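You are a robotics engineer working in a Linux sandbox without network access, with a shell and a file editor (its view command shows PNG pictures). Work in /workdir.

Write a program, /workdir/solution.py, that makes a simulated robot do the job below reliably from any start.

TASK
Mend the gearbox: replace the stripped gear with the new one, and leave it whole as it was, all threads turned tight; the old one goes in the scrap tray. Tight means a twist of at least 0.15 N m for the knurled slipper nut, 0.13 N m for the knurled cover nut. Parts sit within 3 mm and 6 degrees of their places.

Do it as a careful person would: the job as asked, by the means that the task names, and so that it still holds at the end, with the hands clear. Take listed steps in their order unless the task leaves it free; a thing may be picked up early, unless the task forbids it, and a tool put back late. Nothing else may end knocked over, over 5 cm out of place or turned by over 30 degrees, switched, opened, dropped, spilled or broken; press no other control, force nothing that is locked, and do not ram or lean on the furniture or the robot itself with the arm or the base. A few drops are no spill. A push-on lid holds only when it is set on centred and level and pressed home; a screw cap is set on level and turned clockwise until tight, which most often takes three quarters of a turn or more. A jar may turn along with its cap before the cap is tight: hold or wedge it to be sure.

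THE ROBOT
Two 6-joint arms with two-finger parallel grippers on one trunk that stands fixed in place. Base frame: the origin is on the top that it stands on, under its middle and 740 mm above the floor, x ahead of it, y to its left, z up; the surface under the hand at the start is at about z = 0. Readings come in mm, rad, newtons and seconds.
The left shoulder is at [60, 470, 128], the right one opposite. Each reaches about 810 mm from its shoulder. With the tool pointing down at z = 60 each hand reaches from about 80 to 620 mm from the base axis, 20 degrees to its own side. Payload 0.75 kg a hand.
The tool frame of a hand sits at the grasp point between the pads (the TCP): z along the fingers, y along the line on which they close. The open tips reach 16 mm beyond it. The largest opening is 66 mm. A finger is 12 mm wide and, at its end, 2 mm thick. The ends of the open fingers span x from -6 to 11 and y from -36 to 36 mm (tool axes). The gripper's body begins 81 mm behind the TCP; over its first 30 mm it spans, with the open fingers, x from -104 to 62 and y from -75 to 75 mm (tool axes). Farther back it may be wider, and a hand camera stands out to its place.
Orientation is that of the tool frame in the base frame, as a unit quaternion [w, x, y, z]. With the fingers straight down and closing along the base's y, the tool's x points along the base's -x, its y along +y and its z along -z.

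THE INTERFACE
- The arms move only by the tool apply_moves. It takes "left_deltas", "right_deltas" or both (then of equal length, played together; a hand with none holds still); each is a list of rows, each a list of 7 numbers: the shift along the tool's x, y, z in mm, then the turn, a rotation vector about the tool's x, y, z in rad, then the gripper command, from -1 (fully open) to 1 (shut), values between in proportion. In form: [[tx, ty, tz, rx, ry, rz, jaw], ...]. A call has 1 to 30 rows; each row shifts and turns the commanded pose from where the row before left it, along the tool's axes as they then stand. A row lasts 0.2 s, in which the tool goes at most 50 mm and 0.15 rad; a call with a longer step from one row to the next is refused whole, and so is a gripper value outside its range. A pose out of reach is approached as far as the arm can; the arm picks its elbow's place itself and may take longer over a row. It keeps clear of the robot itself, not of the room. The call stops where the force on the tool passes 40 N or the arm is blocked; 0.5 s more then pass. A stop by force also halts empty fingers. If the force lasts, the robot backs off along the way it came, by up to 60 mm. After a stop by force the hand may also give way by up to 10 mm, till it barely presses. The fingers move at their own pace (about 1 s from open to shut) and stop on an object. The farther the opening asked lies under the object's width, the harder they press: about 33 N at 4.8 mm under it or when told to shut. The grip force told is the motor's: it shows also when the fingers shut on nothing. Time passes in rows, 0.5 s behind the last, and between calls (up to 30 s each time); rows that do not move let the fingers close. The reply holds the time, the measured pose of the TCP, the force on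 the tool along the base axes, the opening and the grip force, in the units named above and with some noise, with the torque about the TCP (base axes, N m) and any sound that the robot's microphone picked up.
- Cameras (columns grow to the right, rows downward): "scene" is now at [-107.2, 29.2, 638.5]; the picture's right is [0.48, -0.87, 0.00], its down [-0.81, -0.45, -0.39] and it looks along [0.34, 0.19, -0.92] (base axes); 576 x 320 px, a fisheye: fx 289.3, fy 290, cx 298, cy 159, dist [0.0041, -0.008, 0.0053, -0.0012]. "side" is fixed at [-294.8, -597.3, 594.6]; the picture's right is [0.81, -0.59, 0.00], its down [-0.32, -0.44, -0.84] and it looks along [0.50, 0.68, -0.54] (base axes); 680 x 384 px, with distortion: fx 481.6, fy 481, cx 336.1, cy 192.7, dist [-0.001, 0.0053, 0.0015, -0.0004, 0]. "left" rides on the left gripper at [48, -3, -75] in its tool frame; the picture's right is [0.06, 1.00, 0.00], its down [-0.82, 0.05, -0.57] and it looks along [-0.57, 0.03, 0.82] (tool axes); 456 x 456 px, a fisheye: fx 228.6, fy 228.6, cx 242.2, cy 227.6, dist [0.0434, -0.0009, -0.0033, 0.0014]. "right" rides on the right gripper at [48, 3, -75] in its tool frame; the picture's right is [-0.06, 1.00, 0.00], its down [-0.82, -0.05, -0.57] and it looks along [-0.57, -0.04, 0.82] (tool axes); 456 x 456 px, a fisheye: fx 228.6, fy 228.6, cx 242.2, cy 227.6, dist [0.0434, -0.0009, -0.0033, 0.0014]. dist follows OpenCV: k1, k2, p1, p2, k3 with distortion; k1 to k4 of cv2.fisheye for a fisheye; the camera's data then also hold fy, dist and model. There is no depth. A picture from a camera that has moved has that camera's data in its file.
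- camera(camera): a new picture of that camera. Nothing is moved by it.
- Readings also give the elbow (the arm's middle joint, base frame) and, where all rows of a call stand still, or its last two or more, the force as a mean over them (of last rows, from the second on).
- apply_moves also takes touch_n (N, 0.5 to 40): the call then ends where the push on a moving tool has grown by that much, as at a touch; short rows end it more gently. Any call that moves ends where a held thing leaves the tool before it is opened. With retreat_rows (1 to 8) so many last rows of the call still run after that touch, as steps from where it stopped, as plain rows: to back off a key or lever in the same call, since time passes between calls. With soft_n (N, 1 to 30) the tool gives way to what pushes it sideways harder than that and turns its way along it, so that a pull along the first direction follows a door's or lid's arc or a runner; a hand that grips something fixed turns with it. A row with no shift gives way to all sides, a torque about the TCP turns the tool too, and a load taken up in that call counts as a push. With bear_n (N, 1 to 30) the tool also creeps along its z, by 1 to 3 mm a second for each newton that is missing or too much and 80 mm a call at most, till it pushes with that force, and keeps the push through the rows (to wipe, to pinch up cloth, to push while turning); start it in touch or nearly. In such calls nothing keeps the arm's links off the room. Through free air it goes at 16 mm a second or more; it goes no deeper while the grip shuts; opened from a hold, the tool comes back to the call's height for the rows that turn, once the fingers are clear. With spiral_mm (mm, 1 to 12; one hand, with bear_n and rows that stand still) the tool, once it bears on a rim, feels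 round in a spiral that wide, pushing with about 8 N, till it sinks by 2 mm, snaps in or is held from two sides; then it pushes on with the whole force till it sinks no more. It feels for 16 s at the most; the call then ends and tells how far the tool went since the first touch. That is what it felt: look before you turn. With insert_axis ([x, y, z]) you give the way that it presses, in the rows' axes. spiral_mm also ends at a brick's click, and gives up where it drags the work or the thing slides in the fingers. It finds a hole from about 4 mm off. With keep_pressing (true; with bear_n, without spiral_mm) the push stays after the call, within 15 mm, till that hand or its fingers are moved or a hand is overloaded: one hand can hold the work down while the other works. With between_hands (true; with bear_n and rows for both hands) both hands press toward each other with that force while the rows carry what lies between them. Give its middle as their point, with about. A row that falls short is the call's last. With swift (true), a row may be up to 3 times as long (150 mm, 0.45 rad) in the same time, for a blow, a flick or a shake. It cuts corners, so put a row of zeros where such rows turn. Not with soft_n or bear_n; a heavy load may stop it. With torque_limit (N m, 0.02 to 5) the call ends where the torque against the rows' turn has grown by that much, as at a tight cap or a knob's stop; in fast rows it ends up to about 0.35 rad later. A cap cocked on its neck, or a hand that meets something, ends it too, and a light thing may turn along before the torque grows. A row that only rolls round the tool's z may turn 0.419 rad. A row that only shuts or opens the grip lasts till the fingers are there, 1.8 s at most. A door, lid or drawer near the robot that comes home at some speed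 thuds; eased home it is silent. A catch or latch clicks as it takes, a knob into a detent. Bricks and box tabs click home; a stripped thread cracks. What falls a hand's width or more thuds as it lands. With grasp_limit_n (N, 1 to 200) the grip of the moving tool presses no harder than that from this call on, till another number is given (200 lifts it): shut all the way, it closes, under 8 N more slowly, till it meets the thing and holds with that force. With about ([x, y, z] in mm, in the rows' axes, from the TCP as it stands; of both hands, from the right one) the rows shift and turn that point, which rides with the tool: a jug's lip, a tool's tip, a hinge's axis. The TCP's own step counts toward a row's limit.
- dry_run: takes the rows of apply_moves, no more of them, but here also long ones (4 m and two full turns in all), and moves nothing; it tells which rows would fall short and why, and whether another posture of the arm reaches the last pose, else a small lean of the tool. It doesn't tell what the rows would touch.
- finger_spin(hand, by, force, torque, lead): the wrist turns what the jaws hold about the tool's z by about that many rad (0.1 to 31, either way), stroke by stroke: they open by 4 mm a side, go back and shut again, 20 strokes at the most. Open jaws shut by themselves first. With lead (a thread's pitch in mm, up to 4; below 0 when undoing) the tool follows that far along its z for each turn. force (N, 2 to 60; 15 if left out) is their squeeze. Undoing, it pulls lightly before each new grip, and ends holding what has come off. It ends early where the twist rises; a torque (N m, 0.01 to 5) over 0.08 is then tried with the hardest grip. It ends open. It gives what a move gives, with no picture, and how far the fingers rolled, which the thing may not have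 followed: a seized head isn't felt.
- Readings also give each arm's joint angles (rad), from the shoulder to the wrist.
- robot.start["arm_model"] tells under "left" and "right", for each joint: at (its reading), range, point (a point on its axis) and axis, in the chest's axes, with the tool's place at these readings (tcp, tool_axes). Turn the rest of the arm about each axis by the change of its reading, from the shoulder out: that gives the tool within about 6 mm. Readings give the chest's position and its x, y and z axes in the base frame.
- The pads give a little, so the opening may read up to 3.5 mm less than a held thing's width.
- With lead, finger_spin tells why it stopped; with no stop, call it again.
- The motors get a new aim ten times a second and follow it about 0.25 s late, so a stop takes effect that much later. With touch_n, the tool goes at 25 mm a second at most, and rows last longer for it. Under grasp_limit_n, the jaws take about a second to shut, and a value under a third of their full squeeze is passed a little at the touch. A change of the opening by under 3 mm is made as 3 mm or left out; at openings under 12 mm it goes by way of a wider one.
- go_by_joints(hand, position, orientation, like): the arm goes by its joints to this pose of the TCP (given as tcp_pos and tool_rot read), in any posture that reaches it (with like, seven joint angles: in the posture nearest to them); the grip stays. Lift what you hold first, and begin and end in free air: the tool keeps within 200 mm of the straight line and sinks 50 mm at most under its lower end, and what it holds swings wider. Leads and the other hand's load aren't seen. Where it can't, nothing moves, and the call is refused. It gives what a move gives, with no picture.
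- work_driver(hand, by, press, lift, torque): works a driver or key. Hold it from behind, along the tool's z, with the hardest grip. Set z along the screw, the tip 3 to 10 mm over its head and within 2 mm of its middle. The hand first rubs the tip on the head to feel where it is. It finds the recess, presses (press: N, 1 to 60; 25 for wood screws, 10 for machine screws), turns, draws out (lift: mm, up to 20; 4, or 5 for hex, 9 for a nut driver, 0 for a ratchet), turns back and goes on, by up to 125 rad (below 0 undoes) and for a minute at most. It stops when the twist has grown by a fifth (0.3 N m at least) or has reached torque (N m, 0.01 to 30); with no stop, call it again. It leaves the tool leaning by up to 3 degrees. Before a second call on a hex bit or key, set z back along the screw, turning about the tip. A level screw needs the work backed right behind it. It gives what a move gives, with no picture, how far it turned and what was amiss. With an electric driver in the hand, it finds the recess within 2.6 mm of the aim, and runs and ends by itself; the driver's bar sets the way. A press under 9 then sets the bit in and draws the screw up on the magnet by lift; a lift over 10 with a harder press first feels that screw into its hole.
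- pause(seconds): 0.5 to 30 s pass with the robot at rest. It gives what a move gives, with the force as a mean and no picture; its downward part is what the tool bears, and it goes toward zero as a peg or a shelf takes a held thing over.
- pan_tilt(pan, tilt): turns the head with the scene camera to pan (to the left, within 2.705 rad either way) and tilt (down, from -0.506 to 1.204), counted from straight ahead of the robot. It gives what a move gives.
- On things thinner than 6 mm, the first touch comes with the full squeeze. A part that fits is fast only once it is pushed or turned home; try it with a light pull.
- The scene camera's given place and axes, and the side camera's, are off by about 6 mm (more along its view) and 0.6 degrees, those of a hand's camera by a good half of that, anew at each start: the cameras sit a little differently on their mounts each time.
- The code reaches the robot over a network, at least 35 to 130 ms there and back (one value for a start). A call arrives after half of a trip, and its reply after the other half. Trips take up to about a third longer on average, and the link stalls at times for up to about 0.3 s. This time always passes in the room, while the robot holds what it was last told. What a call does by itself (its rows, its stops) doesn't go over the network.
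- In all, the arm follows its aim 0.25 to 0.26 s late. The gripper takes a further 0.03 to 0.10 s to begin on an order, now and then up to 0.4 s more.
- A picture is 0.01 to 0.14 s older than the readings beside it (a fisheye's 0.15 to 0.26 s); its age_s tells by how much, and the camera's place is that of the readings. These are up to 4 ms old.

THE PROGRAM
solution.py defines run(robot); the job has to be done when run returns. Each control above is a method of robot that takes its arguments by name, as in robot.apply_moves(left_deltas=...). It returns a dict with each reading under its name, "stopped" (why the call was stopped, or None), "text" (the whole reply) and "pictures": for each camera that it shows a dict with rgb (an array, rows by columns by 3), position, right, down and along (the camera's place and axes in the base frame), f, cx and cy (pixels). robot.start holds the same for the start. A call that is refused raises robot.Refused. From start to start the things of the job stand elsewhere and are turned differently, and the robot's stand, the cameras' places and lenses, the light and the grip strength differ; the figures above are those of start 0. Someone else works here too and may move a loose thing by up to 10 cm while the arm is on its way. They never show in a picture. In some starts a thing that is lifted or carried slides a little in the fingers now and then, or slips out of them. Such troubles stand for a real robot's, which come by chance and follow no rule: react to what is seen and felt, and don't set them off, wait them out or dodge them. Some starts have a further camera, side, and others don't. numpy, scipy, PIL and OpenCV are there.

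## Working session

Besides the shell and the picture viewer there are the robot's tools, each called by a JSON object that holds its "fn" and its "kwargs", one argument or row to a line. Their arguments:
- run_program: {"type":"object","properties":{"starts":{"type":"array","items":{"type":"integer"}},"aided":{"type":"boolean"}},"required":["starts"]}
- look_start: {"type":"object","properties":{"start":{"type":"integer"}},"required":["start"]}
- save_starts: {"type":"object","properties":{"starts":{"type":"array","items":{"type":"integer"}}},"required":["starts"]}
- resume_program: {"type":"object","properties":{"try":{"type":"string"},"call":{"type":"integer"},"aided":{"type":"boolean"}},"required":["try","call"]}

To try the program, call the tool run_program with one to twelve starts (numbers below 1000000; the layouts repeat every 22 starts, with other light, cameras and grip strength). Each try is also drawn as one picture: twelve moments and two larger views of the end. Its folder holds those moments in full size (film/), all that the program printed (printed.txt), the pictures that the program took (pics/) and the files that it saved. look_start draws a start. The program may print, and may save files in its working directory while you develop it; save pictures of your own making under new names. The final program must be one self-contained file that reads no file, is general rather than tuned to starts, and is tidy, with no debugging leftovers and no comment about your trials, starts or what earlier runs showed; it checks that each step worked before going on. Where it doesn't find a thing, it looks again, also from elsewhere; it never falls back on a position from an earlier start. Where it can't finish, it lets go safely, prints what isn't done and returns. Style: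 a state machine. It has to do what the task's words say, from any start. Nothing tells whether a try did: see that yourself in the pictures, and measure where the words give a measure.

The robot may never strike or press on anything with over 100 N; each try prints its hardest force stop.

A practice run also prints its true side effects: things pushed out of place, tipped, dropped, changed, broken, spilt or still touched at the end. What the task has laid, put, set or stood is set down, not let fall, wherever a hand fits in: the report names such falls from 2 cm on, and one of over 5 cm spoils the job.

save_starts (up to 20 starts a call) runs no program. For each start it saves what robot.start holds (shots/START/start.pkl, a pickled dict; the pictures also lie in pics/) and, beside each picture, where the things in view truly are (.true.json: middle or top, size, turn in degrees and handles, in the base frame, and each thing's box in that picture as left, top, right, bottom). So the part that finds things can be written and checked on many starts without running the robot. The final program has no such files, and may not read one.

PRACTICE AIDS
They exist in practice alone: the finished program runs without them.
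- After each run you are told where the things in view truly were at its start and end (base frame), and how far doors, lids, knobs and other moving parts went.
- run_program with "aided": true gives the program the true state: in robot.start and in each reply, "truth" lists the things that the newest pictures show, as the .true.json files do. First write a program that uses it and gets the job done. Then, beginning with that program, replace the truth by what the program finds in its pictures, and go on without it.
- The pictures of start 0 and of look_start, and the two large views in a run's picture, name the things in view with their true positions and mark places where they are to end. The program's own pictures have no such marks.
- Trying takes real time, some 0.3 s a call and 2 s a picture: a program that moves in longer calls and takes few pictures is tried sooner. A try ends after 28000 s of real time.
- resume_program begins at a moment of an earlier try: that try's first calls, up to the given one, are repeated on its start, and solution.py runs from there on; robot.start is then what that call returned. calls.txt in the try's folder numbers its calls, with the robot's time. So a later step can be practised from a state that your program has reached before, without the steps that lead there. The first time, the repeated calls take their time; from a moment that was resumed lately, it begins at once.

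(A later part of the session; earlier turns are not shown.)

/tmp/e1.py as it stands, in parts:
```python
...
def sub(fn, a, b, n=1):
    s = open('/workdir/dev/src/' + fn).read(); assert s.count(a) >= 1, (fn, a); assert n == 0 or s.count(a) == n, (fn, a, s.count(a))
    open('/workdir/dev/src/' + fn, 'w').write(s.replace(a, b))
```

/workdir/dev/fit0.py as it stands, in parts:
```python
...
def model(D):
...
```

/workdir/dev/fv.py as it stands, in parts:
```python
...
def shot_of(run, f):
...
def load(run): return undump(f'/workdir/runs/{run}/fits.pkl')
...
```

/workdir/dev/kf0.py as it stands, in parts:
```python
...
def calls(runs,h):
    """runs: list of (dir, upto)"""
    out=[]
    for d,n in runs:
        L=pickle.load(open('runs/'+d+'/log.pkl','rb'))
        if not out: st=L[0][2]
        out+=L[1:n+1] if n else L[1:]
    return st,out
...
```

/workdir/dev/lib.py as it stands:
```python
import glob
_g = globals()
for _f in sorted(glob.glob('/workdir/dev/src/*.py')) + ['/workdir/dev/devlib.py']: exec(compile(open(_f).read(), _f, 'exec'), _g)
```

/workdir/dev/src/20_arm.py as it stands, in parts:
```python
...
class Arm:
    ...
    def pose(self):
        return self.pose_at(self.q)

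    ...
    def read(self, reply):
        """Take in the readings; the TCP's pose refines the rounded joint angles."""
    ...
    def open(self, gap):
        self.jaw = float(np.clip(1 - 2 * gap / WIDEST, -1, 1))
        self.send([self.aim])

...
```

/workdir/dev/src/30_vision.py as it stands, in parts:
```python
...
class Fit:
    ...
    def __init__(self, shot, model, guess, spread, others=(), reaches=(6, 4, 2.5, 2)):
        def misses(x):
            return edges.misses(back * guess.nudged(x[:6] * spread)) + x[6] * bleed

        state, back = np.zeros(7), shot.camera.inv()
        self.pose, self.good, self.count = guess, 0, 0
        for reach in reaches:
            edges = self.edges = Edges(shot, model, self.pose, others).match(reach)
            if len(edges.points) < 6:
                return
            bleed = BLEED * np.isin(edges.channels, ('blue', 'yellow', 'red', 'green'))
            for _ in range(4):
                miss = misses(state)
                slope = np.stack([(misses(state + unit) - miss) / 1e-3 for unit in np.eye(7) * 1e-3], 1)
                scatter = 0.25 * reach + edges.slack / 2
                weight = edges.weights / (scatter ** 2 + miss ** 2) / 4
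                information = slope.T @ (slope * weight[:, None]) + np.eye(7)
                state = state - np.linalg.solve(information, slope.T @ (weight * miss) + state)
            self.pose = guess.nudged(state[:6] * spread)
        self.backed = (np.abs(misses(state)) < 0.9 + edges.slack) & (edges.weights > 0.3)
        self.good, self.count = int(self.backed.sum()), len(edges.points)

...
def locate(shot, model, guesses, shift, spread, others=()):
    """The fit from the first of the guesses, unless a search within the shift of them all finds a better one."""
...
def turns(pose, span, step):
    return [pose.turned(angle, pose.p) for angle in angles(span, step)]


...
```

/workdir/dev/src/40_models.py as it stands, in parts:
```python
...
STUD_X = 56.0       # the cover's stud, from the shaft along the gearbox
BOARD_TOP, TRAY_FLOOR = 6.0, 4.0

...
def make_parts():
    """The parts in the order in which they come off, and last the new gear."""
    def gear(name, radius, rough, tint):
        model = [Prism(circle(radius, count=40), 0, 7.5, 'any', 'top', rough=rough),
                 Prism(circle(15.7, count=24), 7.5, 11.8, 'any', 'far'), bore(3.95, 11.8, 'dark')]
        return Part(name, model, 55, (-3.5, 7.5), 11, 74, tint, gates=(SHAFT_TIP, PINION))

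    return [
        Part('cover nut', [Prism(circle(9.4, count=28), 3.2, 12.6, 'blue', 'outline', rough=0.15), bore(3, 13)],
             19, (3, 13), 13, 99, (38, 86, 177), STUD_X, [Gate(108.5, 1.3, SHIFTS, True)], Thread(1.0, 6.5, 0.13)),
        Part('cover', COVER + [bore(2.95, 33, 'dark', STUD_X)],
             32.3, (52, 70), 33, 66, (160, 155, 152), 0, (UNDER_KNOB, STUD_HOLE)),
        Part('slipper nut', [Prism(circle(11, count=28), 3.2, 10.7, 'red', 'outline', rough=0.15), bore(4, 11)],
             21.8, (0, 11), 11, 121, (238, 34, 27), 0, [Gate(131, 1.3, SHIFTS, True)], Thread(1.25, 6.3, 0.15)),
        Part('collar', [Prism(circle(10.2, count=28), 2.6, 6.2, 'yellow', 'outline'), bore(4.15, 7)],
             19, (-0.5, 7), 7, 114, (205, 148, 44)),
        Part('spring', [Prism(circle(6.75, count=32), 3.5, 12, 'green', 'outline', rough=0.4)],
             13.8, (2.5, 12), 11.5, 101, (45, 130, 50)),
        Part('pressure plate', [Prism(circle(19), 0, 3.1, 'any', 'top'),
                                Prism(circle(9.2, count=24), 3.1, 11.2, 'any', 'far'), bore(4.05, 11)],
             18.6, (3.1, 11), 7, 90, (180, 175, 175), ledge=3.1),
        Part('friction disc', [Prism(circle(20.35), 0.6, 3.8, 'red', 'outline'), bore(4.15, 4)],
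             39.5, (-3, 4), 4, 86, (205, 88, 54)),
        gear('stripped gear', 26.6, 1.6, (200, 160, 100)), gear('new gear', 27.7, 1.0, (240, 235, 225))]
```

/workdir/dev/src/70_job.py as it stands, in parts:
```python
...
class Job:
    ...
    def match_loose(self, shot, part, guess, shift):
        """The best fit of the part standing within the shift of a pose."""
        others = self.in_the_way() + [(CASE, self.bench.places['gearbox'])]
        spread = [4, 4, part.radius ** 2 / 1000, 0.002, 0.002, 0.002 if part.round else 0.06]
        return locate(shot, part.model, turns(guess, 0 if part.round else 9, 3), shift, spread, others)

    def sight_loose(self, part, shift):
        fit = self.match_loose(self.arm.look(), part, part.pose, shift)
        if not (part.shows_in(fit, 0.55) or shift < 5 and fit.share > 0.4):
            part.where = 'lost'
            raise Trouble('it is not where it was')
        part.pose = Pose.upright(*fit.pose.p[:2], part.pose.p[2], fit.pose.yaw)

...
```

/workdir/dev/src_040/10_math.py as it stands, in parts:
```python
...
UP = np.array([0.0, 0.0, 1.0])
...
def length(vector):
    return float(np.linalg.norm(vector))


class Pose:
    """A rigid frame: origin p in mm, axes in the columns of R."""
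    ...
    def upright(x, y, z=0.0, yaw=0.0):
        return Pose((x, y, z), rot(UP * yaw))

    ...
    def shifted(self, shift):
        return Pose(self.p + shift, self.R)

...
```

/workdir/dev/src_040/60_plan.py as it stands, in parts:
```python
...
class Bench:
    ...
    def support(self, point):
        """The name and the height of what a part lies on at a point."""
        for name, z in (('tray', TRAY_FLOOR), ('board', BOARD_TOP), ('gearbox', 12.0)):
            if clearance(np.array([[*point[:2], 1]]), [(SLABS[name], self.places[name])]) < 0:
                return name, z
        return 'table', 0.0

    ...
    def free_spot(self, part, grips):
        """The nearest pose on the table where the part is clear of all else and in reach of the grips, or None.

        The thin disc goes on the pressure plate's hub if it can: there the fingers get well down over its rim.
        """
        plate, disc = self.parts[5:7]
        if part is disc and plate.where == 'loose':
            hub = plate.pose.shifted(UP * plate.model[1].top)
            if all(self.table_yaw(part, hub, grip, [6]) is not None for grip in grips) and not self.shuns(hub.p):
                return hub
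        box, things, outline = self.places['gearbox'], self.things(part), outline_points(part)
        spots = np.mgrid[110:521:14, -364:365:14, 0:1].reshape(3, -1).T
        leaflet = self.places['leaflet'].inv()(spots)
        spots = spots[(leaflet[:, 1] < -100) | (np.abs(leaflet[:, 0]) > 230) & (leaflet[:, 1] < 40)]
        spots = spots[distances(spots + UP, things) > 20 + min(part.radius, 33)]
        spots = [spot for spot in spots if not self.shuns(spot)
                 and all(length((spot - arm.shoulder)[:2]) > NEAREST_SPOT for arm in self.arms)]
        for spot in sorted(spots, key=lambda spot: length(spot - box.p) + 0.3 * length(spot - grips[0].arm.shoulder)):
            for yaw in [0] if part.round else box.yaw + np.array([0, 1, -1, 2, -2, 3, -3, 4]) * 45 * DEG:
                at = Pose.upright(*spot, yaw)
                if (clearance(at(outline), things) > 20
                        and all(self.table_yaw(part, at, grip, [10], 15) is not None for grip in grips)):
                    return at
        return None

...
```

```bash
cd /workdir/dev; cat > mv0.py <<'EOF'
exec(open('/workdir/dev/lib.py').read())
import re
for d in sorted(glob.glob('/workdir/runs/03[5-9]_*') + glob.glob('/workdir/runs/040_*')):
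    if not os.path.exists(d + '/calls.pkl') or '038_' in d: continue
    try: c = pickle.load(open(d + '/calls.pkl', 'rb'))
    except Exception: continue
    lines = open(d + '/log.txt').read().split('\n'); n0 = int(lines[0].split()[0]); st = [(int(l.split()[0]), l.split('== ')[1]) for l in lines if '== ' in l]
    last = {}
    for i, (name, k, r) in enumerate(c):
        for t in r.get('truth', []) or []:
            if 'centre' not in t: continue
            p = np.array(t['centre']); z = t.get('foot_top_z', [99])[0]
            if t['name'] in last:
                j, p0, z0 = last[t['name']]
                state = [s for n, s in st if n < n0 + i + 1][-1]
                if length((p - p0)[:2]) > 12 and z < 14 and z0 < 14:
                    print(os.path.basename(d), t['name'], 'calls', n0 + j + 1, n0 + i + 1, p0, p, round(length((p - p0)[:2])), 'tilt', t.get('tilt'), state)
            last[t['name']] = (i, p, z)
EOF
python mv0.py
```

```text
035_start26 sensor plug calls 1 1 [284. 535.   6.] [284. 577.   6.] 42 tilt 90 survey None t=0
035_start26 blue phase plug calls 1 1 [282. 621.   6.] [282. 663.   6.] 42 tilt 90 survey None t=0
035_start26 sensor plug calls 1 2 [284. 577.   6.] [284. 535.   6.] 42 tilt 90 survey None t=0
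035_start26 sensor plug calls 2 2 [284. 535.   6.] [284. 577.   6.] 42 tilt 90 survey None t=0
035_start26 blue phase plug calls 1 2 [282. 663.   6.] [282. 621.   6.] 42 tilt 90 survey None t=0
035_start26 blue phase plug calls 2 2 [282. 621.   6.] [282. 663.   6.] 42 tilt 90 survey None t=0
035_start26 sensor plug calls 2 3 [284. 577.   6.] [284. 535.   6.] 42 tilt 90 survey None t=0
035_start26 sensor plug calls 3 3 [284. 535.   6.] [284. 577.   6.] 42 tilt 90 survey None t=0
035_start26 blue phase plug calls 2 3 [282. 663.   6.] [282. 621.   6.] 42 tilt 90 survey None t=0
035_start26 blue phase plug calls 3 3 [282. 621.   6.] [282. 663.   6.] 42 tilt 90 survey None t=0
035_start26 sensor plug calls 3 4 [284. 577.   6.] [284. 535.   6.] 42 tilt 90 survey None t=0
035_start26 sensor plug calls 4 4 [284. 535.   6.] [284. 577.   6.] 42 tilt 90 survey None t=0
035_start26 blue phase plug calls 3 4 [282. 663.   6.] [282. 621.   6.] 42 tilt 90 survey None t=0
035_start26 blue phase plug calls 4 4 [282. 621.   6.] [282. 663.   6.] 42 tilt 90 survey None t=0
035_start26 sensor plug calls 4 5 [284. 577.   6.] [284. 535.   6.] 42 tilt 90 survey None t=0
035_start26 sensor plug calls 5 5 [284. 535.   6.] [284. 577.   6.] 42 tilt 90 survey None t=0
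035_start26 blue phase plug calls 4 5 [282. 663.   6.] [282. 621.   6.] 42 tilt 90 survey None t=0
035_start26 blue phase plug calls 5 5 [282. 621.   6.] [282. 663.   6.] 42 tilt 90 survey None t=0
035_start26 sensor plug calls 5 6 [284. 577.   6.] [284. 535.   6.] 42 tilt 90 survey None t=0
035_start26 sensor plug calls 6 6 [284. 535.   6.] [284. 577.   6.] 42 tilt 90 survey None t=0
035_start26 blue phase plug calls 5 6 [282. 663.   6.] [282. 621.   6.] 42 tilt 90 survey None t=0
035_start26 blue phase plug calls 6 6 [282. 621.   6.] [282. 663.   6.] 42 tilt 90 survey None t=0
035_start26 sensor plug calls 6 7 [284. 577.   6.] [284. 535.   6.] 42 tilt 90 survey None t=0
035_start26 sensor plug calls 7 7 [284. 535.   6.] [284. 577.   6.] 42 tilt 90 survey None t=0
035_start26 blue phase plug calls 6 7 [282. 663.   6.] [282. 621.   6.] 42 tilt 90 survey None t=0
035_start26 blue phase plug calls 7 7 [282. 621.   6.] [282. 663.   6.] 42 tilt 90 survey None t=0
035_start26 sensor plug calls 7 8 [284. 577.   6.] [284. 535.   6.] 42 tilt 90 survey None t=0
035_start26 sensor plug calls 8 8 [284. 535.   6.] [284. 577.   6.] 42 tilt 90 survey None t=0
035_start26 blue phase plug calls 7 8 [282. 663.   6.] [282. 621.   6.] 42 tilt 90 survey None t=0
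035_start26 blue phase plug calls 8 8 [282. 621.   6.] [282. 663.   6.] 42 tilt 90 survey None t=0
035_start26 sensor plug calls 8 9 [284. 577.   6.] [284. 535.   6.] 42 tilt 90 survey None t=0
035_start26 sensor plug calls 9 9 [284. 535.   6.] [284. 577.   6.] 42 tilt 90 survey None t=0
035_start26 blue phase plug calls 8 9 [282. 663.   6.] [282. 621.   6.] 42 tilt 90 survey None t=0
035_start26 blue phase plug calls 9 9 [282. 621.   6.] [282. 663.   6.] 42 tilt 90 survey None t=0
035_start26 sensor plug calls 9 10 [284. 577.   6.] [284. 535.   6.] 42 tilt 90 survey None t=0
035_start26 sensor plug calls 10 10 [284. 535.   6.] [284. 577.   6.] 42 tilt 90 survey None t=0
035_start26 blue phase plug calls 9 10 [282. 663.   6.] [282. 621.   6.] 42 tilt 90 survey None t=0
035_start26 blue phase plug calls 10 10 [282. 621.   6.] [282. 663.   6.] 42 tilt 90 survey None t=0
035_start26 sensor plug calls 10 11 [284. 577.   6.] [284. 535.   6.] 42 tilt 90 survey None t=0
035_start26 sensor plug calls 11 11 [284. 535.   6.] [284. 577.   6.] 42 tilt 90 survey None t=0
035_start26 blue phase plug calls 10 11 [282. 663.   6.] [282. 621.   6.] 42 tilt 90 survey None t=0
035_start26 blue phase plug calls 11 11 [282. 621.   6.] [282. 663.   6.] 42 tilt 90 survey None t=0
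035_start26 sensor plug calls 11 12 [284. 577.   6.] [284. 535.   6.] 42 tilt 90 survey None t=0
035_start26 sensor plug calls 12 12 [284. 535.   6.] [284. 577.   6.] 42 tilt 90 survey None t=0
035_start26 blue phase plug calls 11 12 [282. 663.   6.] [282. 621.   6.] 42 tilt 90 survey None t=0
035_start26 blue phase plug calls 12 12 [282. 621.   6.] [282. 663.   6.] 42 tilt 90 survey None t=0
035_start26 sensor plug calls 12 25 [284. 577.   6.] [284. 535.   6.] 42 tilt 90 survey None t=0
035_start26 sensor plug calls 25 25 [284. 535.   6.] [284. 577.   6.] 42 tilt 90 survey None t=0
035_start26 blue phase plug calls 12 25 [282. 663.   6.] [282. 621.   6.] 42 tilt 90 survey None t=0
035_start26 blue phase plug calls 25 25 [282. 621.   6.] [282. 663.   6.] 42 tilt 90 survey None t=0
035_start26 sensor plug calls 25 26 [284. 577.   6.] [284. 535.   6.] 42 tilt 90 survey None t=0
035_start26 sensor plug calls 26 26 [284. 535.   6.] [284. 577.   6.] 42 tilt 90 survey None t=0
035_start26 blue phase plug calls 25 26 [282. 663.   6.] [282. 621.   6.] 42 tilt 90 survey None t=0
035_start26 blue phase plug calls 26 26 [282. 621.   6.] [282. 663.   6.] 42 tilt 90 survey None t=0
035_start26 sensor plug calls 26 27 [284. 577.   6.] [284. 535.   6.] 42 tilt 90 survey None t=0
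035_start26 sensor plug calls 27 27 [284. 535.   6.] [284. 577.   6.] 42 tilt 90 survey None t=0
035_start26 blue phase plug calls 26 27 [282. 663.   6.] [282. 621.   6.] 42 tilt 90 survey None t=0
035_start26 blue phase plug calls 27 27 [282. 621.   6.] [282. 663.   6.] 42 tilt 90 survey None t=0
035_start26 sensor plug calls 27 28 [284. 577.   6.] [284. 535.   6.] 42 tilt 90 survey None t=0
035_start26 sensor plug calls 28 28 [284. 535.   6.] [284. 577.   6.] 42 tilt 90 survey None t=0
035_start26 blue phase plug calls 27 28 [282. 663.   6.] [282. 621.   6.] 42 tilt 90 survey None t=0
035_start26 blue phase plug calls 28 28 [282. 621.   6.] [282. 663.   6.] 42 tilt 90 survey None t=0
035_start26 sensor plug calls 28 29 [284. 577.   6.] [284. 535.   6.] 42 tilt 90 survey None t=0
035_start26 sensor plug calls 29 29 [284. 535.   6.] [284. 577.   6.] 42 tilt 90 survey None t=0
035_start26 blue phase plug calls 28 29 [282. 663.   6.] [282. 621.   6.] 42 tilt 90 survey None t=0
035_start26 blue phase plug calls 29 29 [282. 621.   6.] [282. 663.   6.] 42 tilt 90 survey None t=0
035_start26 sensor plug calls 29 30 [284. 577.   6.] [284. 535.   6.] 42 tilt 90 survey None t=0
035_start26 sensor plug calls 30 30 [284. 535.   6.] [284. 577.   6.] 42 tilt 90 survey None t=0
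035_start26 blue phase plug calls 29 30 [282. 663.   6.] [282. 621.   6.] 42 tilt 90 survey None t=0
035_start26 blue phase plug calls 30 30 [282. 621.   6.] [282. 663.   6.] 42 tilt 90 survey None t=0
035_start26 sensor plug calls 30 31 [284. 577.   6.] [284. 535.   6.] 42 tilt 90 survey None t=0
035_start26 sensor plug calls 31 31 [284. 535.   6.] [284. 577.   6.] 42 tilt 90 survey None t=0
035_start26 blue phase plug calls 30 31 [282. 663.   6.] [282. 621.   6.] 42 tilt 90 survey None t=0
035_start26 blue phase plug calls 31 31 [282. 621.   6.] [282. 663.   6.] 42 tilt 90 survey None t=0
035_start26 sensor plug calls 31 32 [284. 577.   6.] [284. 535.   6.] 42 tilt 90 survey None t=0
035_start26 sensor plug calls 32 32 [284. 535.   6.] [284. 577.   6.] 42 tilt 90 survey None t=0
035_start26 blue phase plug calls 31 32 [282. 663.   6.] [282. 621.   6.] 42 tilt 90 survey None t=0
035_start26 blue phase plug calls 32 32 [282. 621.   6.] [282. 663.   6.] 42 tilt 90 survey None t=0
035_start26 sensor plug calls 32 33 [284. 577.   6.] [284. 535.   6.] 42 tilt 90 survey None t=0
035_start26 sensor plug calls 33 33 [284. 535.   6.] [284. 577.   6.] 42 tilt 90 survey None t=0
035_start26 blue phase plug calls 32 33 [282. 663.   6.] [282. 621.   6.] 42 tilt 90 survey None t=0
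035_start26 blue phase plug calls 33 33 [282. 621.   6.] [282. 663.   6.] 42 tilt 90 survey None t=0
035_start26 sensor plug calls 33 34 [284. 577.   6.] [284. 535.   6.] 42 tilt 90 survey None t=0
035_start26 sensor plug calls 34 34 [284. 535.   6.] [284. 577.   6.] 42 tilt 90 survey None t=0
035_start26 blue phase plug calls 33 34 [282. 663.   6.] [282. 621.   6.] 42 tilt 90 survey None t=0
035_start26 blue phase plug calls 34 34 [282. 621.   6.] [282. 663.   6.] 42 tilt 90 survey None t=0
035_start26 sensor plug calls 34 35 [284. 577.   6.] [284. 535.   6.] 42 tilt 90 survey None t=0
035_start26 sensor plug calls 35 35 [284. 535.   6.] [284. 577.   6.] 42 tilt 90 survey None t=0
035_start26 blue phase plug calls 34 35 [282. 663.   6.] [282. 621.   6.] 42 tilt 90 survey None t=0
035_start26 blue phase plug calls 35 35 [282. 621.   6.] [282. 663.   6.] 42 tilt 90 survey None t=0
035_start26 sensor plug calls 35 36 [284. 577.   6.] [284. 535.   6.] 42 tilt 90 survey None t=0
035_start26 sensor plug calls 36 36 [284. 535.   6.] [284. 577.   6.] 42 tilt 90 survey None t=0
035_start26 blue phase plug calls 35 36 [282. 663.   6.] [282. 621.   6.] 42 tilt 90 survey None t=0
035_start26 blue phase plug calls 36 36 [282. 621.   6.] [282. 663.   6.] 42 tilt 90 survey None t=0
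035_start26 sensor plug calls 36 37 [284. 577.   6.] [284. 535.   6.] 42 tilt 90 survey None t=0
035_start26 sensor plug calls 37 37 [284. 535.   6.] [284. 577.   6.] 42 tilt 90 survey None t=0
035_start26 blue phase plug calls 36 37 [282. 663.   6.] [282. 621.   6.] 42 tilt 90 survey None t=0
035_start26 blue phase plug calls 37 37 [282. 621.   6.] [282. 663.   6.] 42 tilt 90 survey None t=0
035_start26 sensor plug calls 37 38 [284. 577.   6.] [284. 535.   6.] 42 tilt 90 survey None t=0
035_start26 sensor plug calls 38 38 [284. 535.   6.] [284. 577.   6.] 42 tilt 90 survey None t=0
035_start26 blue phase plug calls 37 38 [282. 663.   6.] [282. 621.   6.] 42 tilt 90 survey None t=0
035_start26 blue phase plug calls 38 38 [282. 621.   6.] [282. 663.   6.] 42 tilt 90 survey None t=0
035_start26 sensor plug calls 38 39 [284. 577.   6.] [284. 535.   6.] 42 tilt 90 survey None t=0
035_start26 sensor plug calls 39 39 [284. 535.   6.] [284. 577.   6.] 42 tilt 90 survey None t=0
035_start26 blue phase plug calls 38 39 [282. 663.   6.] [282. 621.   6.] 42 tilt 90 survey None t=0
035_start26 blue phase plug calls 39 39 [282. 621.   6.] [282. 663.   6.] 42 tilt 90 survey None t=0
035_start26 sensor plug calls 39 40 [284. 577.   6.] [284. 535.   6.] 42 tilt 90 survey None t=0
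035_start26 sensor plug calls 40 40 [284. 535.   6.] [284. 577.   6.] 42 tilt 90 survey None t=0
035_start26 blue phase plug calls 39 40 [282. 663.   6.] [282. 621.   6.] 42 tilt 90 survey None t=0
035_start26 blue phase plug calls 40 40 [282. 621.   6.] [282. 663.   6.] 42 tilt 90 survey None t=0
035_start26 sensor plug calls 40 41 [284. 577.   6.] [284. 535.   6.] 42 tilt 90 survey None t=0
035_start26 sensor plug calls 41 41 [284. 535.   6.] [284. 577.   6.] 42 tilt 90 survey None t=0
035_start26 blue phase plug calls 40 41 [282. 663.   6.] [282. 621.   6.] 42 tilt 90 survey None t=0
035_start26 blue phase plug calls 41 41 [282. 621.   6.] [282. 663.   6.] 42 tilt 90 survey None t=0
035_start26 sensor plug calls 41 42 [284. 577.   6.] [284. 535.   6.] 42 tilt 90 survey None t=0
035_start26 sensor plug calls 42 42 [284. 535.   6.] [284. 577.   6.] 42 tilt 90 survey None t=0
035_start26 blue phase plug calls 41 42 [282. 663.   6.] [282. 621.   6.] 42 tilt 90 survey None t=0
035_start26 blue phase plug calls 42 42 [282. 621.   6.] [282. 663.   6.] 42 tilt 90 survey None t=0
035_start26 sensor plug calls 42 43 [284. 577.   6.] [284. 535.   6.] 42 tilt 90 survey None t=0
035_start26 sensor plug calls 43 43 [284. 535.   6.] [284. 577.   6.] 42 tilt 90 survey None t=0
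035_start26 blue phase plug calls 42 43 [282. 663.   6.] [282. 621.   6.] 42 tilt 90 survey None t=0
035_start26 blue phase plug calls 43 43 [282. 621.   6.] [282. 663.   6.] 42 tilt 90 survey None t=0
035_start26 sensor plug calls 43 44 [284. 577.   6.] [284. 535.   6.] 42 tilt 90 survey None t=0
035_start26 sensor plug calls 44 44 [284. 535.   6.] [284. 577.   6.] 42 tilt 90 survey None t=0
035_start26 blue phase plug calls 43 44 [282. 663.   6.] [282. 621.   6.] 42 tilt 90 survey None t=0
035_start26 blue phase plug calls 44 44 [282. 621.   6.] [282. 663.   6.] 42 tilt 90 survey None t=0
035_start26 sensor plug calls 44 45 [284. 577.   6.] [284. 535.   6.] 42 tilt 90 survey None t=0
035_start26 sensor plug calls 45 45 [284. 535.   6.] [284. 577.   6.] 42 tilt 90 survey None t=0
035_start26 blue phase plug calls 44 45 [282. 663.   6.] [282. 621.   6.] 42 tilt 90 survey None t=0
035_start26 blue phase plug calls 45 45 [282. 621.   6.] [282. 663.   6.] 42 tilt 90 survey None t=0
035_start26 sensor plug calls 45 46 [284. 577.   6.] [284. 535.   6.] 42 tilt 90 find new gear t=91
035_start26 sensor plug calls 46 46 [284. 535.   6.] [284. 577.   6.] 42 tilt 90 find new gear t=91
035_start26 blue phase plug calls 45 46 [282. 663.   6.] [282. 621.   6.] 42 tilt 90 find new gear t=91
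035_start26 blue phase plug calls 46 46 [282. 621.   6.] [282. 663.   6.] 42 tilt 90 find new gear t=91
035_start26 sensor plug calls 46 47 [284. 577.   6.] [284. 535.   6.] 42 tilt 90 find new gear t=91
035_start26 sensor plug calls 47 47 [284. 535.   6.] [284. 577.   6.] 42 tilt 90 find new gear t=91
035_start26 blue phase plug calls 46 47 [282. 663.   6.] [282. 621.   6.] 42 tilt 90 find new gear t=91
035_start26 blue phase plug calls 47 47 [282. 621.   6.] [282. 663.   6.] 42 tilt 90 find new gear t=91
035_start26 sensor plug calls 47 48 [284. 577.   6.] [284. 535.   6.] 42 tilt 90 find new gear t=91
035_start26 sensor plug calls 48 48 [284. 535.   6.] [284. 577.   6.] 42 tilt 90 find new gear t=91
035_start26 blue phase plug calls 47 48 [282. 663.   6.] [282. 621.   6.] 42 tilt 90 find new gear t=91
035_start26 blue phase plug calls 48 48 [282. 621.   6.] [282. 663.   6.] 42 tilt 90 find new gear t=91
035_start26 sensor plug calls 48 49 [284. 577.   6.] [284. 535.   6.] 42 tilt 90 find new gear t=91
035_start26 sensor plug calls 49 49 [284. 535.   6.] [284. 577.   6.] 42 tilt 90 find new gear t=91
035_start26 blue phase plug calls 48 49 [282. 663.   6.] [282. 621.   6.] 42 tilt 90 find new gear t=91
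035_start26 blue phase plug calls 49 49 [282. 621.   6.] [282. 663.   6.] 42 tilt 90 find new gear t=91
035_start26 sensor plug calls 49 50 [284. 577.   6.] [284. 535.   6.] 42 tilt 90 unscrew cover nut t=101
035_start26 sensor plug calls 50 50 [284. 535.   6.] [284. 577.   6.] 42 tilt 90 unscrew cover nut t=101
035_start26 blue phase plug calls 49 50 [282. 663.   6.] [282. 621.   6.] 42 tilt 90 unscrew cover nut t=101
035_start26 blue phase plug calls 50 50 [282. 621.   6.] [282. 663.   6.] 42 tilt 90 unscrew cover nut t=101
035_start26 sensor plug calls 50 51 [284. 577.   6.] [284. 535.   6.] 42 tilt 90 unscrew cover nut t=101
035_start26 sensor plug calls 51 51 [284. 535.   6.] [284. 577.   6.] 42 tilt 90 unscrew cover nut t=101
< truncated lines 153-53557 >
...over nut t=1684
040_start55 sensor plug calls 913 914 [ 265. -627.    6.] [ 265. -585.    6.] 42 tilt 90 screw_on cover nut t=1684
040_start55 sensor plug calls 914 914 [ 265. -585.    6.] [ 265. -627.    6.] 42 tilt 90 screw_on cover nut t=1684
040_start55 sensor plug calls 914 915 [ 265. -627.    6.] [ 265. -585.    6.] 42 tilt 90 screw_on cover nut t=1684
040_start55 sensor plug calls 915 915 [ 265. -585.    6.] [ 265. -627.    6.] 42 tilt 90 screw_on cover nut t=1684
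040_start55 sensor plug calls 915 916 [ 265. -627.    6.] [ 265. -585.    6.] 42 tilt 90 screw_on cover nut t=1684
040_start55 sensor plug calls 916 916 [ 265. -585.    6.] [ 265. -627.    6.] 42 tilt 90 screw_on cover nut t=1684
040_start55 sensor plug calls 916 917 [ 265. -627.    6.] [ 265. -585.    6.] 42 tilt 90 screw_on cover nut t=1684
040_start55 sensor plug calls 917 917 [ 265. -585.    6.] [ 265. -627.    6.] 42 tilt 90 screw_on cover nut t=1684
040_start55 sensor plug calls 917 918 [ 265. -627.    6.] [ 265. -585.    6.] 42 tilt 90 screw_on cover nut t=1684
040_start55 sensor plug calls 918 918 [ 265. -585.    6.] [ 265. -627.    6.] 42 tilt 90 screw_on cover nut t=1684
040_start55 sensor plug calls 918 919 [ 265. -627.    6.] [ 265. -585.    6.] 42 tilt 90 screw_on cover nut t=1684
040_start55 sensor plug calls 919 919 [ 265. -585.    6.] [ 265. -627.    6.] 42 tilt 90 screw_on cover nut t=1684
040_start55 sensor plug calls 919 920 [ 265. -627.    6.] [ 265. -585.    6.] 42 tilt 90 screw_on cover nut t=1684
040_start55 sensor plug calls 920 920 [ 265. -585.    6.] [ 265. -627.    6.] 42 tilt 90 screw_on cover nut t=1684
040_start55 sensor plug calls 920 921 [ 265. -627.    6.] [ 265. -585.    6.] 42 tilt 90 screw_on cover nut t=1684
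040_start55 sensor plug calls 921 921 [ 265. -585.    6.] [ 265. -627.    6.] 42 tilt 90 screw_on cover nut t=1684
040_start55 sensor plug calls 921 922 [ 265. -627.    6.] [ 265. -585.    6.] 42 tilt 90 screw_on cover nut t=1684
040_start55 sensor plug calls 922 922 [ 265. -585.    6.] [ 265. -627.    6.] 42 tilt 90 screw_on cover nut t=1684
040_start55 sensor plug calls 922 923 [ 265. -627.    6.] [ 265. -585.    6.] 42 tilt 90 screw_on cover nut t=1684
040_start55 sensor plug calls 923 923 [ 265. -585.    6.] [ 265. -627.    6.] 42 tilt 90 screw_on cover nut t=1684
040_start55 sensor plug calls 923 924 [ 265. -627.    6.] [ 265. -585.    6.] 42 tilt 90 screw_on cover nut t=1684
040_start55 sensor plug calls 924 924 [ 265. -585.    6.] [ 265. -627.    6.] 42 tilt 90 screw_on cover nut t=1684
040_start55 sensor plug calls 924 925 [ 265. -627.    6.] [ 265. -585.    6.] 42 tilt 90 screw_on cover nut t=1684
040_start55 sensor plug calls 925 925 [ 265. -585.    6.] [ 265. -627.    6.] 42 tilt 90 screw_on cover nut t=1684
040_start55 sensor plug calls 925 926 [ 265. -627.    6.] [ 265. -585.    6.] 42 tilt 90 screw_on cover nut t=1684
040_start55 sensor plug calls 926 926 [ 265. -585.    6.] [ 265. -627.    6.] 42 tilt 90 screw_on cover nut t=1684
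040_start55 sensor plug calls 926 927 [ 265. -627.    6.] [ 265. -585.    6.] 42 tilt 90 screw_on cover nut t=1684
040_start55 sensor plug calls 927 927 [ 265. -585.    6.] [ 265. -627.    6.] 42 tilt 90 screw_on cover nut t=1684
040_start55 sensor plug calls 927 928 [ 265. -627.    6.] [ 265. -585.    6.] 42 tilt 90 screw_on cover nut t=1684
040_start55 sensor plug calls 928 928 [ 265. -585.    6.] [ 265. -627.    6.] 42 tilt 90 screw_on cover nut t=1684
040_start55 sensor plug calls 928 929 [ 265. -627.    6.] [ 265. -585.    6.] 42 tilt 90 screw_on cover nut t=1684
040_start55 sensor plug calls 929 929 [ 265. -585.    6.] [ 265. -627.    6.] 42 tilt 90 screw_on cover nut t=1684
040_start55 sensor plug calls 929 930 [ 265. -627.    6.] [ 265. -585.    6.] 42 tilt 90 screw_on cover nut t=1684
040_start55 sensor plug calls 930 930 [ 265. -585.    6.] [ 265. -627.    6.] 42 tilt 90 screw_on cover nut t=1684
040_start55 sensor plug calls 930 931 [ 265. -627.    6.] [ 265. -585.    6.] 42 tilt 90 screw_on cover nut t=1684
040_start55 sensor plug calls 931 931 [ 265. -585.    6.] [ 265. -627.    6.] 42 tilt 90 screw_on cover nut t=1684
040_start55 sensor plug calls 931 932 [ 265. -627.    6.] [ 265. -585.    6.] 42 tilt 90 screw_on cover nut t=1684
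040_start55 sensor plug calls 932 932 [ 265. -585.    6.] [ 265. -627.    6.] 42 tilt 90 screw_on cover nut t=1684
040_start55 sensor plug calls 932 933 [ 265. -627.    6.] [ 265. -585.    6.] 42 tilt 90 screw_on cover nut t=1684
040_start55 sensor plug calls 933 933 [ 265. -585.    6.] [ 265. -627.    6.] 42 tilt 90 screw_on cover nut t=1684
040_start55 sensor plug calls 933 934 [ 265. -627.    6.] [ 265. -585.    6.] 42 tilt 90 screw_on cover nut t=1684
040_start55 sensor plug calls 934 934 [ 265. -585.    6.] [ 265. -627.    6.] 42 tilt 90 screw_on cover nut t=1684
040_start55 sensor plug calls 934 935 [ 265. -627.    6.] [ 265. -585.    6.] 42 tilt 90 screw_on cover nut t=1684
040_start55 sensor plug calls 935 935 [ 265. -585.    6.] [ 265. -627.    6.] 42 tilt 90 screw_on cover nut t=1684
040_start55 sensor plug calls 935 936 [ 265. -627.    6.] [ 265. -585.    6.] 42 tilt 90 screw_on cover nut t=1684
040_start55 sensor plug calls 936 936 [ 265. -585.    6.] [ 265. -627.    6.] 42 tilt 90 screw_on cover nut t=1684
040_start55 sensor plug calls 936 937 [ 265. -627.    6.] [ 265. -585.    6.] 42 tilt 90 screw_on cover nut t=1684
040_start55 sensor plug calls 937 937 [ 265. -585.    6.] [ 265. -627.    6.] 42 tilt 90 screw_on cover nut t=1684
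040_start55 sensor plug calls 937 938 [ 265. -627.    6.] [ 265. -585.    6.] 42 tilt 90 screw_on cover nut t=1684
040_start55 sensor plug calls 938 938 [ 265. -585.    6.] [ 265. -627.    6.] 42 tilt 90 screw_on cover nut t=1684
040_start55 sensor plug calls 938 939 [ 265. -627.    6.] [ 265. -585.    6.] 42 tilt 90 screw_on cover nut t=1684
040_start55 sensor plug calls 939 939 [ 265. -585.    6.] [ 265. -627.    6.] 42 tilt 90 screw_on cover nut t=1684
040_start55 sensor plug calls 939 940 [ 265. -627.    6.] [ 265. -585.    6.] 42 tilt 90 screw_on cover nut t=1684
040_start55 sensor plug calls 940 940 [ 265. -585.    6.] [ 265. -627.    6.] 42 tilt 90 screw_on cover nut t=1684
040_start55 sensor plug calls 940 941 [ 265. -627.    6.] [ 265. -585.    6.] 42 tilt 90 screw_on cover nut t=1684
040_start55 sensor plug calls 941 941 [ 265. -585.    6.] [ 265. -627.    6.] 42 tilt 90 screw_on cover nut t=1684
040_start55 sensor plug calls 941 942 [ 265. -627.    6.] [ 265. -585.    6.] 42 tilt 90 screw_on cover nut t=1684
040_start55 sensor plug calls 942 942 [ 265. -585.    6.] [ 265. -627.    6.] 42 tilt 90 screw_on cover nut t=1684
040_start55 sensor plug calls 942 943 [ 265. -627.    6.] [ 265. -585.    6.] 42 tilt 90 screw_on cover nut t=1684
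040_start55 sensor plug calls 943 943 [ 265. -585.    6.] [ 265. -627.    6.] 42 tilt 90 screw_on cover nut t=1684
040_start55 sensor plug calls 943 944 [ 265. -627.    6.] [ 265. -585.    6.] 42 tilt 90 screw_on cover nut t=1684
040_start55 sensor plug calls 944 944 [ 265. -585.    6.] [ 265. -627.    6.] 42 tilt 90 screw_on cover nut t=1684
040_start55 sensor plug calls 944 945 [ 265. -627.    6.] [ 265. -585.    6.] 42 tilt 90 screw_on cover nut t=1684
040_start55 sensor plug calls 945 945 [ 265. -585.    6.] [ 265. -627.    6.] 42 tilt 90 screw_on cover nut t=1684
040_start55 sensor plug calls 945 946 [ 265. -627.    6.] [ 265. -585.    6.] 42 tilt 90 screw_on cover nut t=1684
040_start55 sensor plug calls 946 946 [ 265. -585.    6.] [ 265. -627.    6.] 42 tilt 90 screw_on cover nut t=1684
040_start55 sensor plug calls 946 947 [ 265. -627.    6.] [ 265. -585.    6.] 42 tilt 90 screw_on cover nut t=1684
040_start55 sensor plug calls 947 947 [ 265. -585.    6.] [ 265. -627.    6.] 42 tilt 90 screw_on cover nut t=1684
040_start55 sensor plug calls 947 948 [ 265. -627.    6.] [ 265. -585.    6.] 42 tilt 90 screw_on cover nut t=1684
040_start55 sensor plug calls 948 948 [ 265. -585.    6.] [ 265. -627.    6.] 42 tilt 90 screw_on cover nut t=1684
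040_start55 sensor plug calls 948 949 [ 265. -627.    6.] [ 265. -585.    6.] 42 tilt 90 screw_on cover nut t=1684
040_start55 sensor plug calls 949 949 [ 265. -585.    6.] [ 265. -627.    6.] 42 tilt 90 screw_on cover nut t=1684
040_start55 sensor plug calls 949 950 [ 265. -627.    6.] [ 265. -585.    6.] 42 tilt 90 screw_on cover nut t=1684
040_start55 sensor plug calls 950 950 [ 265. -585.    6.] [ 265. -627.    6.] 42 tilt 90 screw_on cover nut t=1684
040_start55 sensor plug calls 950 951 [ 265. -627.    6.] [ 265. -585.    6.] 42 tilt 90 screw_on cover nut t=1684
040_start55 sensor plug calls 951 951 [ 265. -585.    6.] [ 265. -627.    6.] 42 tilt 90 screw_on cover nut t=1684
040_start55 sensor plug calls 951 952 [ 265. -627.    6.] [ 265. -585.    6.] 42 tilt 90 screw_on cover nut t=1684
040_start55 sensor plug calls 952 952 [ 265. -585.    6.] [ 265. -627.    6.] 42 tilt 90 screw_on cover nut t=1684
040_start55 sensor plug calls 952 953 [ 265. -627.    6.] [ 265. -585.    6.] 42 tilt 90 screw_on cover nut t=1684
040_start55 sensor plug calls 953 953 [ 265. -585.    6.] [ 265. -627.    6.] 42 tilt 90 screw_on cover nut t=1684
040_start55 sensor plug calls 953 954 [ 265. -627.    6.] [ 265. -585.    6.] 42 tilt 90 screw_on cover nut t=1684
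040_start55 sensor plug calls 954 954 [ 265. -585.    6.] [ 265. -627.    6.] 42 tilt 90 screw_on cover nut t=1684
040_start55 sensor plug calls 954 955 [ 265. -627.    6.] [ 265. -585.    6.] 42 tilt 90 screw_on cover nut t=1684
040_start55 sensor plug calls 955 955 [ 265. -585.    6.] [ 265. -627.    6.] 42 tilt 90 screw_on cover nut t=1684
040_start55 sensor plug calls 955 956 [ 265. -627.    6.] [ 265. -585.    6.] 42 tilt 90 screw_on cover nut t=1684
040_start55 sensor plug calls 956 956 [ 265. -585.    6.] [ 265. -627.    6.] 42 tilt 90 screw_on cover nut t=1684
040_start55 sensor plug calls 956 957 [ 265. -627.    6.] [ 265. -585.    6.] 42 tilt 90 screw_on cover nut t=1684
040_start55 sensor plug calls 957 957 [ 265. -585.    6.] [ 265. -627.    6.] 42 tilt 90 screw_on cover nut t=1684
040_start55 sensor plug calls 957 958 [ 265. -627.    6.] [ 265. -585.    6.] 42 tilt 90 screw_on cover nut t=1684
040_start55 sensor plug calls 958 958 [ 265. -585.    6.] [ 265. -627.    6.] 42 tilt 90 screw_on cover nut t=1684
040_start55 sensor plug calls 958 959 [ 265. -627.    6.] [ 265. -585.    6.] 42 tilt 90 screw_on cover nut t=1684
040_start55 sensor plug calls 959 959 [ 265. -585.    6.] [ 265. -627.    6.] 42 tilt 90 screw_on cover nut t=1684
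040_start55 sensor plug calls 959 960 [ 265. -627.    6.] [ 265. -585.    6.] 42 tilt 90 screw_on cover nut t=1684
040_start55 sensor plug calls 960 960 [ 265. -585.    6.] [ 265. -627.    6.] 42 tilt 90 screw_on cover nut t=1684
040_start55 sensor plug calls 960 961 [ 265. -627.    6.] [ 265. -585.    6.] 42 tilt 90 screw_on cover nut t=1684
040_start55 sensor plug calls 961 961 [ 265. -585.    6.] [ 265. -627.    6.] 42 tilt 90 screw_on cover nut t=1684
040_start55 sensor plug calls 961 962 [ 265. -627.    6.] [ 265. -585.    6.] 42 tilt 90 screw_on cover nut t=1684
040_start55 sensor plug calls 962 962 [ 265. -585.    6.] [ 265. -627.    6.] 42 tilt 90 screw_on cover nut t=1684
040_start55 sensor plug calls 962 963 [ 265. -627.    6.] [ 265. -585.    6.] 42 tilt 90 screw_on cover nut t=1684
040_start55 sensor plug calls 963 963 [ 265. -585.    6.] [ 265. -627.    6.] 42 tilt 90 screw_on cover nut t=1684
040_start55 sensor plug calls 963 964 [ 265. -627.    6.] [ 265. -585.    6.] 42 tilt 90 screw_on cover nut t=1684
040_start55 sensor plug calls 964 964 [ 265. -585.    6.] [ 265. -627.    6.] 42 tilt 90 screw_on cover nut t=1684
040_start55 sensor plug calls 964 965 [ 265. -627.    6.] [ 265. -585.    6.] 42 tilt 90 screw_on cover nut t=1684
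040_start55 sensor plug calls 965 965 [ 265. -585.    6.] [ 265. -627.    6.] 42 tilt 90 screw_on cover nut t=1684
040_start55 sensor plug calls 965 966 [ 265. -627.    6.] [ 265. -585.    6.] 42 tilt 90 screw_on cover nut t=1684
040_start55 sensor plug calls 966 966 [ 265. -585.    6.] [ 265. -627.    6.] 42 tilt 90 screw_on cover nut t=1684
040_start55 sensor plug calls 966 967 [ 265. -627.    6.] [ 265. -585.    6.] 42 tilt 90 screw_on cover nut t=1684
040_start55 sensor plug calls 967 967 [ 265. -585.    6.] [ 265. -627.    6.] 42 tilt 90 screw_on cover nut t=1684
040_start55 sensor plug calls 967 968 [ 265. -627.    6.] [ 265. -585.    6.] 42 tilt 90 screw_on cover nut t=1684
040_start55 sensor plug calls 968 968 [ 265. -585.    6.] [ 265. -627.    6.] 42 tilt 90 screw_on cover nut t=1684
040_start55 sensor plug calls 968 969 [ 265. -627.    6.] [ 265. -585.    6.] 42 tilt 90 recover cover nut t=1823
040_start55 sensor plug calls 969 969 [ 265. -585.    6.] [ 265. -627.    6.] 42 tilt 90 recover cover nut t=1823
040_start55 sensor plug calls 969 970 [ 265. -627.    6.] [ 265. -585.    6.] 42 tilt 90 recover cover nut t=1823
040_start55 sensor plug calls 970 970 [ 265. -585.    6.] [ 265. -627.    6.] 42 tilt 90 recover cover nut t=1823
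040_start55 sensor plug calls 970 971 [ 265. -627.    6.] [ 265. -585.    6.] 42 tilt 90 look_round cover nut t=1827
040_start55 sensor plug calls 971 971 [ 265. -585.    6.] [ 265. -627.    6.] 42 tilt 90 look_round cover nut t=1827
040_start55 sensor plug calls 971 972 [ 265. -627.    6.] [ 265. -585.    6.] 42 tilt 90 look_round cover nut t=1827
040_start55 sensor plug calls 972 972 [ 265. -585.    6.] [ 265. -627.    6.] 42 tilt 90 look_round cover nut t=1827
040_start55 sensor plug calls 972 973 [ 265. -627.    6.] [ 265. -585.    6.] 42 tilt 90 look_round cover nut t=1827
040_start55 sensor plug calls 973 973 [ 265. -585.    6.] [ 265. -627.    6.] 42 tilt 90 look_round cover nut t=1827
040_start55 sensor plug calls 973 974 [ 265. -627.    6.] [ 265. -585.    6.] 42 tilt 90 inspect None t=1833
040_start55 sensor plug calls 974 974 [ 265. -585.    6.] [ 265. -627.    6.] 42 tilt 90 inspect None t=1833
040_start55 sensor plug calls 974 975 [ 265. -627.    6.] [ 265. -585.    6.] 42 tilt 90 inspect None t=1833
040_start55 sensor plug calls 975 975 [ 265. -585.    6.] [ 265. -627.    6.] 42 tilt 90 inspect None t=1833
040_start55 sensor plug calls 975 976 [ 265. -627.    6.] [ 265. -585.    6.] 42 tilt 90 inspect None t=1833
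040_start55 sensor plug calls 976 976 [ 265. -585.    6.] [ 265. -627.    6.] 42 tilt 90 inspect None t=1833
040_start55 sensor plug calls 976 977 [ 265. -627.    6.] [ 265. -585.    6.] 42 tilt 90 inspect None t=1833
040_start55 sensor plug calls 977 977 [ 265. -585.    6.] [ 265. -627.    6.] 42 tilt 90 inspect None t=1833
040_start55 sensor plug calls 977 978 [ 265. -627.    6.] [ 265. -585.    6.] 42 tilt 90 finish stripped gear t=1842
040_start55 sensor plug calls 978 978 [ 265. -585.    6.] [ 265. -627.    6.] 42 tilt 90 finish stripped gear t=1842
```

```bash
cd /workdir/dev; sed -i "s/            if 'centre' not in t: continue/            if 'centre' not in t or not re.search('gear|nut|collar|spring|plate|disc|cover|tray|board', t['name']): continue/; s/03\[5-9\]_/039_/" mv0.py; python mv0.py | cut -c1-150 | head -14
```

```text
039_start39 slipper spring calls 680 707 [ 200. -309.    7.] [ 274. -290.    7.] 76 tilt 0 pick_up spring t=1297
039_start44 slipper spring calls 403 404 [292. 293.   7.] [268. 364.   7.] 75 tilt 0 take_off friction disc t=730
039_start55 spring collar calls 398 399 [ 348. -130.    4.] [ 385. -159.    4.] 47 tilt 0 set_down spring t=746
039_start55 spring collar calls 399 400 [ 385. -159.    4.] [ 394. -167.    4.] 12 tilt 1 set_down spring t=746
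039_start55 spring collar calls 400 401 [ 394. -167.    4.] [ 418. -186.    4.] 31 tilt 0 take_off pressure plate t=759
040_start120 pressure plate calls 419 420 [281.  14.   6.] [274.  71.   6.] 57 tilt 0 pick_up pressure plate t=844
```

```bash
cd /workdir/dev; cat > /tmp/p4.py <<'EOF'
exec(open('/tmp/e1.py').read())
sub('30_vision.py', "        self.pose, self.good, self.count = guess, 0, 0\n", "        self.guess, self.pose, self.good, self.count, self.strain = guess, guess, 0, 0, 0.0\n")
sub('30_vision.py', "self.good, self.count = int(self.backed.sum()), len(edges.points)", "self.good, self.count, self.strain = int(self.backed.sum()), len(edges.points), state @ state")
sub('40_models.py', "BOARD_TOP, TRAY_FLOOR = 6.0, 4.0", "BOARD_TOP, TRAY_FLOOR, PLATE_HUB = 6.0, 4.0, 11.2")
sub('40_models.py', "3.1, 11.2, 'any', 'far')", "3.1, PLATE_HUB, 'any', 'far')")
sub('60_plan.py', "hub = plate.pose.shifted(UP * plate.model[1].top)", "hub = plate.pose.shifted(UP * PLATE_HUB)")
sub('70_job.py', '''        """The best fit of the part standing within the shift of a pose."""''', '''        """The best fit of the part within the shift of a pose. The disc may lie on the plate's hub or not."""''')
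sub('70_job.py', '''        return locate(shot, part.model, turns(guess, 0 if part.round else 9, 3), shift, spread, others)
''', '''        guesses = [guess]
        if part is self.parts[6]:
            floor, ray = self.bench.support(guess.p)[1], shot.camera.p - guess.p
            guesses = [guess.shifted(ray * (z - guess.p[2]) / ray[2]) for z in (floor, floor + PLATE_HUB)]
        fits = [locate(shot, part.model, turns(at, 0 if part.round else 9, 3), shift, spread, others) for at in guesses]
        return max(fits, key=lambda fit: fit.good - 2 * fit.strain)
''')
sub('70_job.py', "part.pose = Pose.upright(*fit.pose.p[:2], part.pose.p[2], fit.pose.yaw)", "part.pose = Pose.upright(*fit.pose.p[:2], fit.guess.p[2], fit.pose.yaw)")
EOF
python /tmp/p4.py
cat > st6.py <<'EOF'
exec(open('/workdir/dev/fv.py').read().split("if __name__")[0])
disc = make_parts()[6]; A = []
for d in sorted(glob.glob('/workdir/runs/039_*') + glob.glob('/workdir/runs/040_*')):
    run = os.path.basename(d); first = {}
    for f in load(run):
        if f['tag'] == 'sight_loose' and f['part'] == disc.name: first.setdefault(f['n'], f)
    for n, f in first.items():
        sh = shot_of(run, f); g = f['guess']; ray = sh.camera.p - g.p; other = 0 if g.p[2] > 5 else 11.2
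        a, b = [locate(sh, disc.model, [g.shifted(ray * (z - g.p[2]) / ray[2])], 9, f['spread'], f['others']) for z in (g.p[2], other)]
        A.append((a.good - 2 * a.strain - b.good + 2 * b.strain, run, n, round(g.p[2]), a.good, round(a.strain, 1), b.good, round(b.strain, 1), round(ray[2])))
A.sort(); print(len(A))
for a in A[:8]: print(round(a[0], 1), *a[1:])
print(np.median([a[0] for a in A]))
EOF
OMP_NUM_THREADS=1 python st6.py | head -20
```

```text
103
11.3 040_start128 504 11 39 0.0 33 2.7 136
11.9 040_start128 474 11 34 0.6 22 0.5 104
13.2 040_start128 660 11 42 0.1 35 3.2 136
14.4 040_start128 622 11 42 0.2 31 1.9 136
14.8 040_start128 597 11 43 0.1 39 5.5 136
15.1 040_start128 684 11 40 0.1 28 1.6 136
15.8 040_start128 452 11 40 0.8 24 0.7 105
16.4 040_start55 493 11 50 0.2 39 2.9 129
32.43253234795671
```

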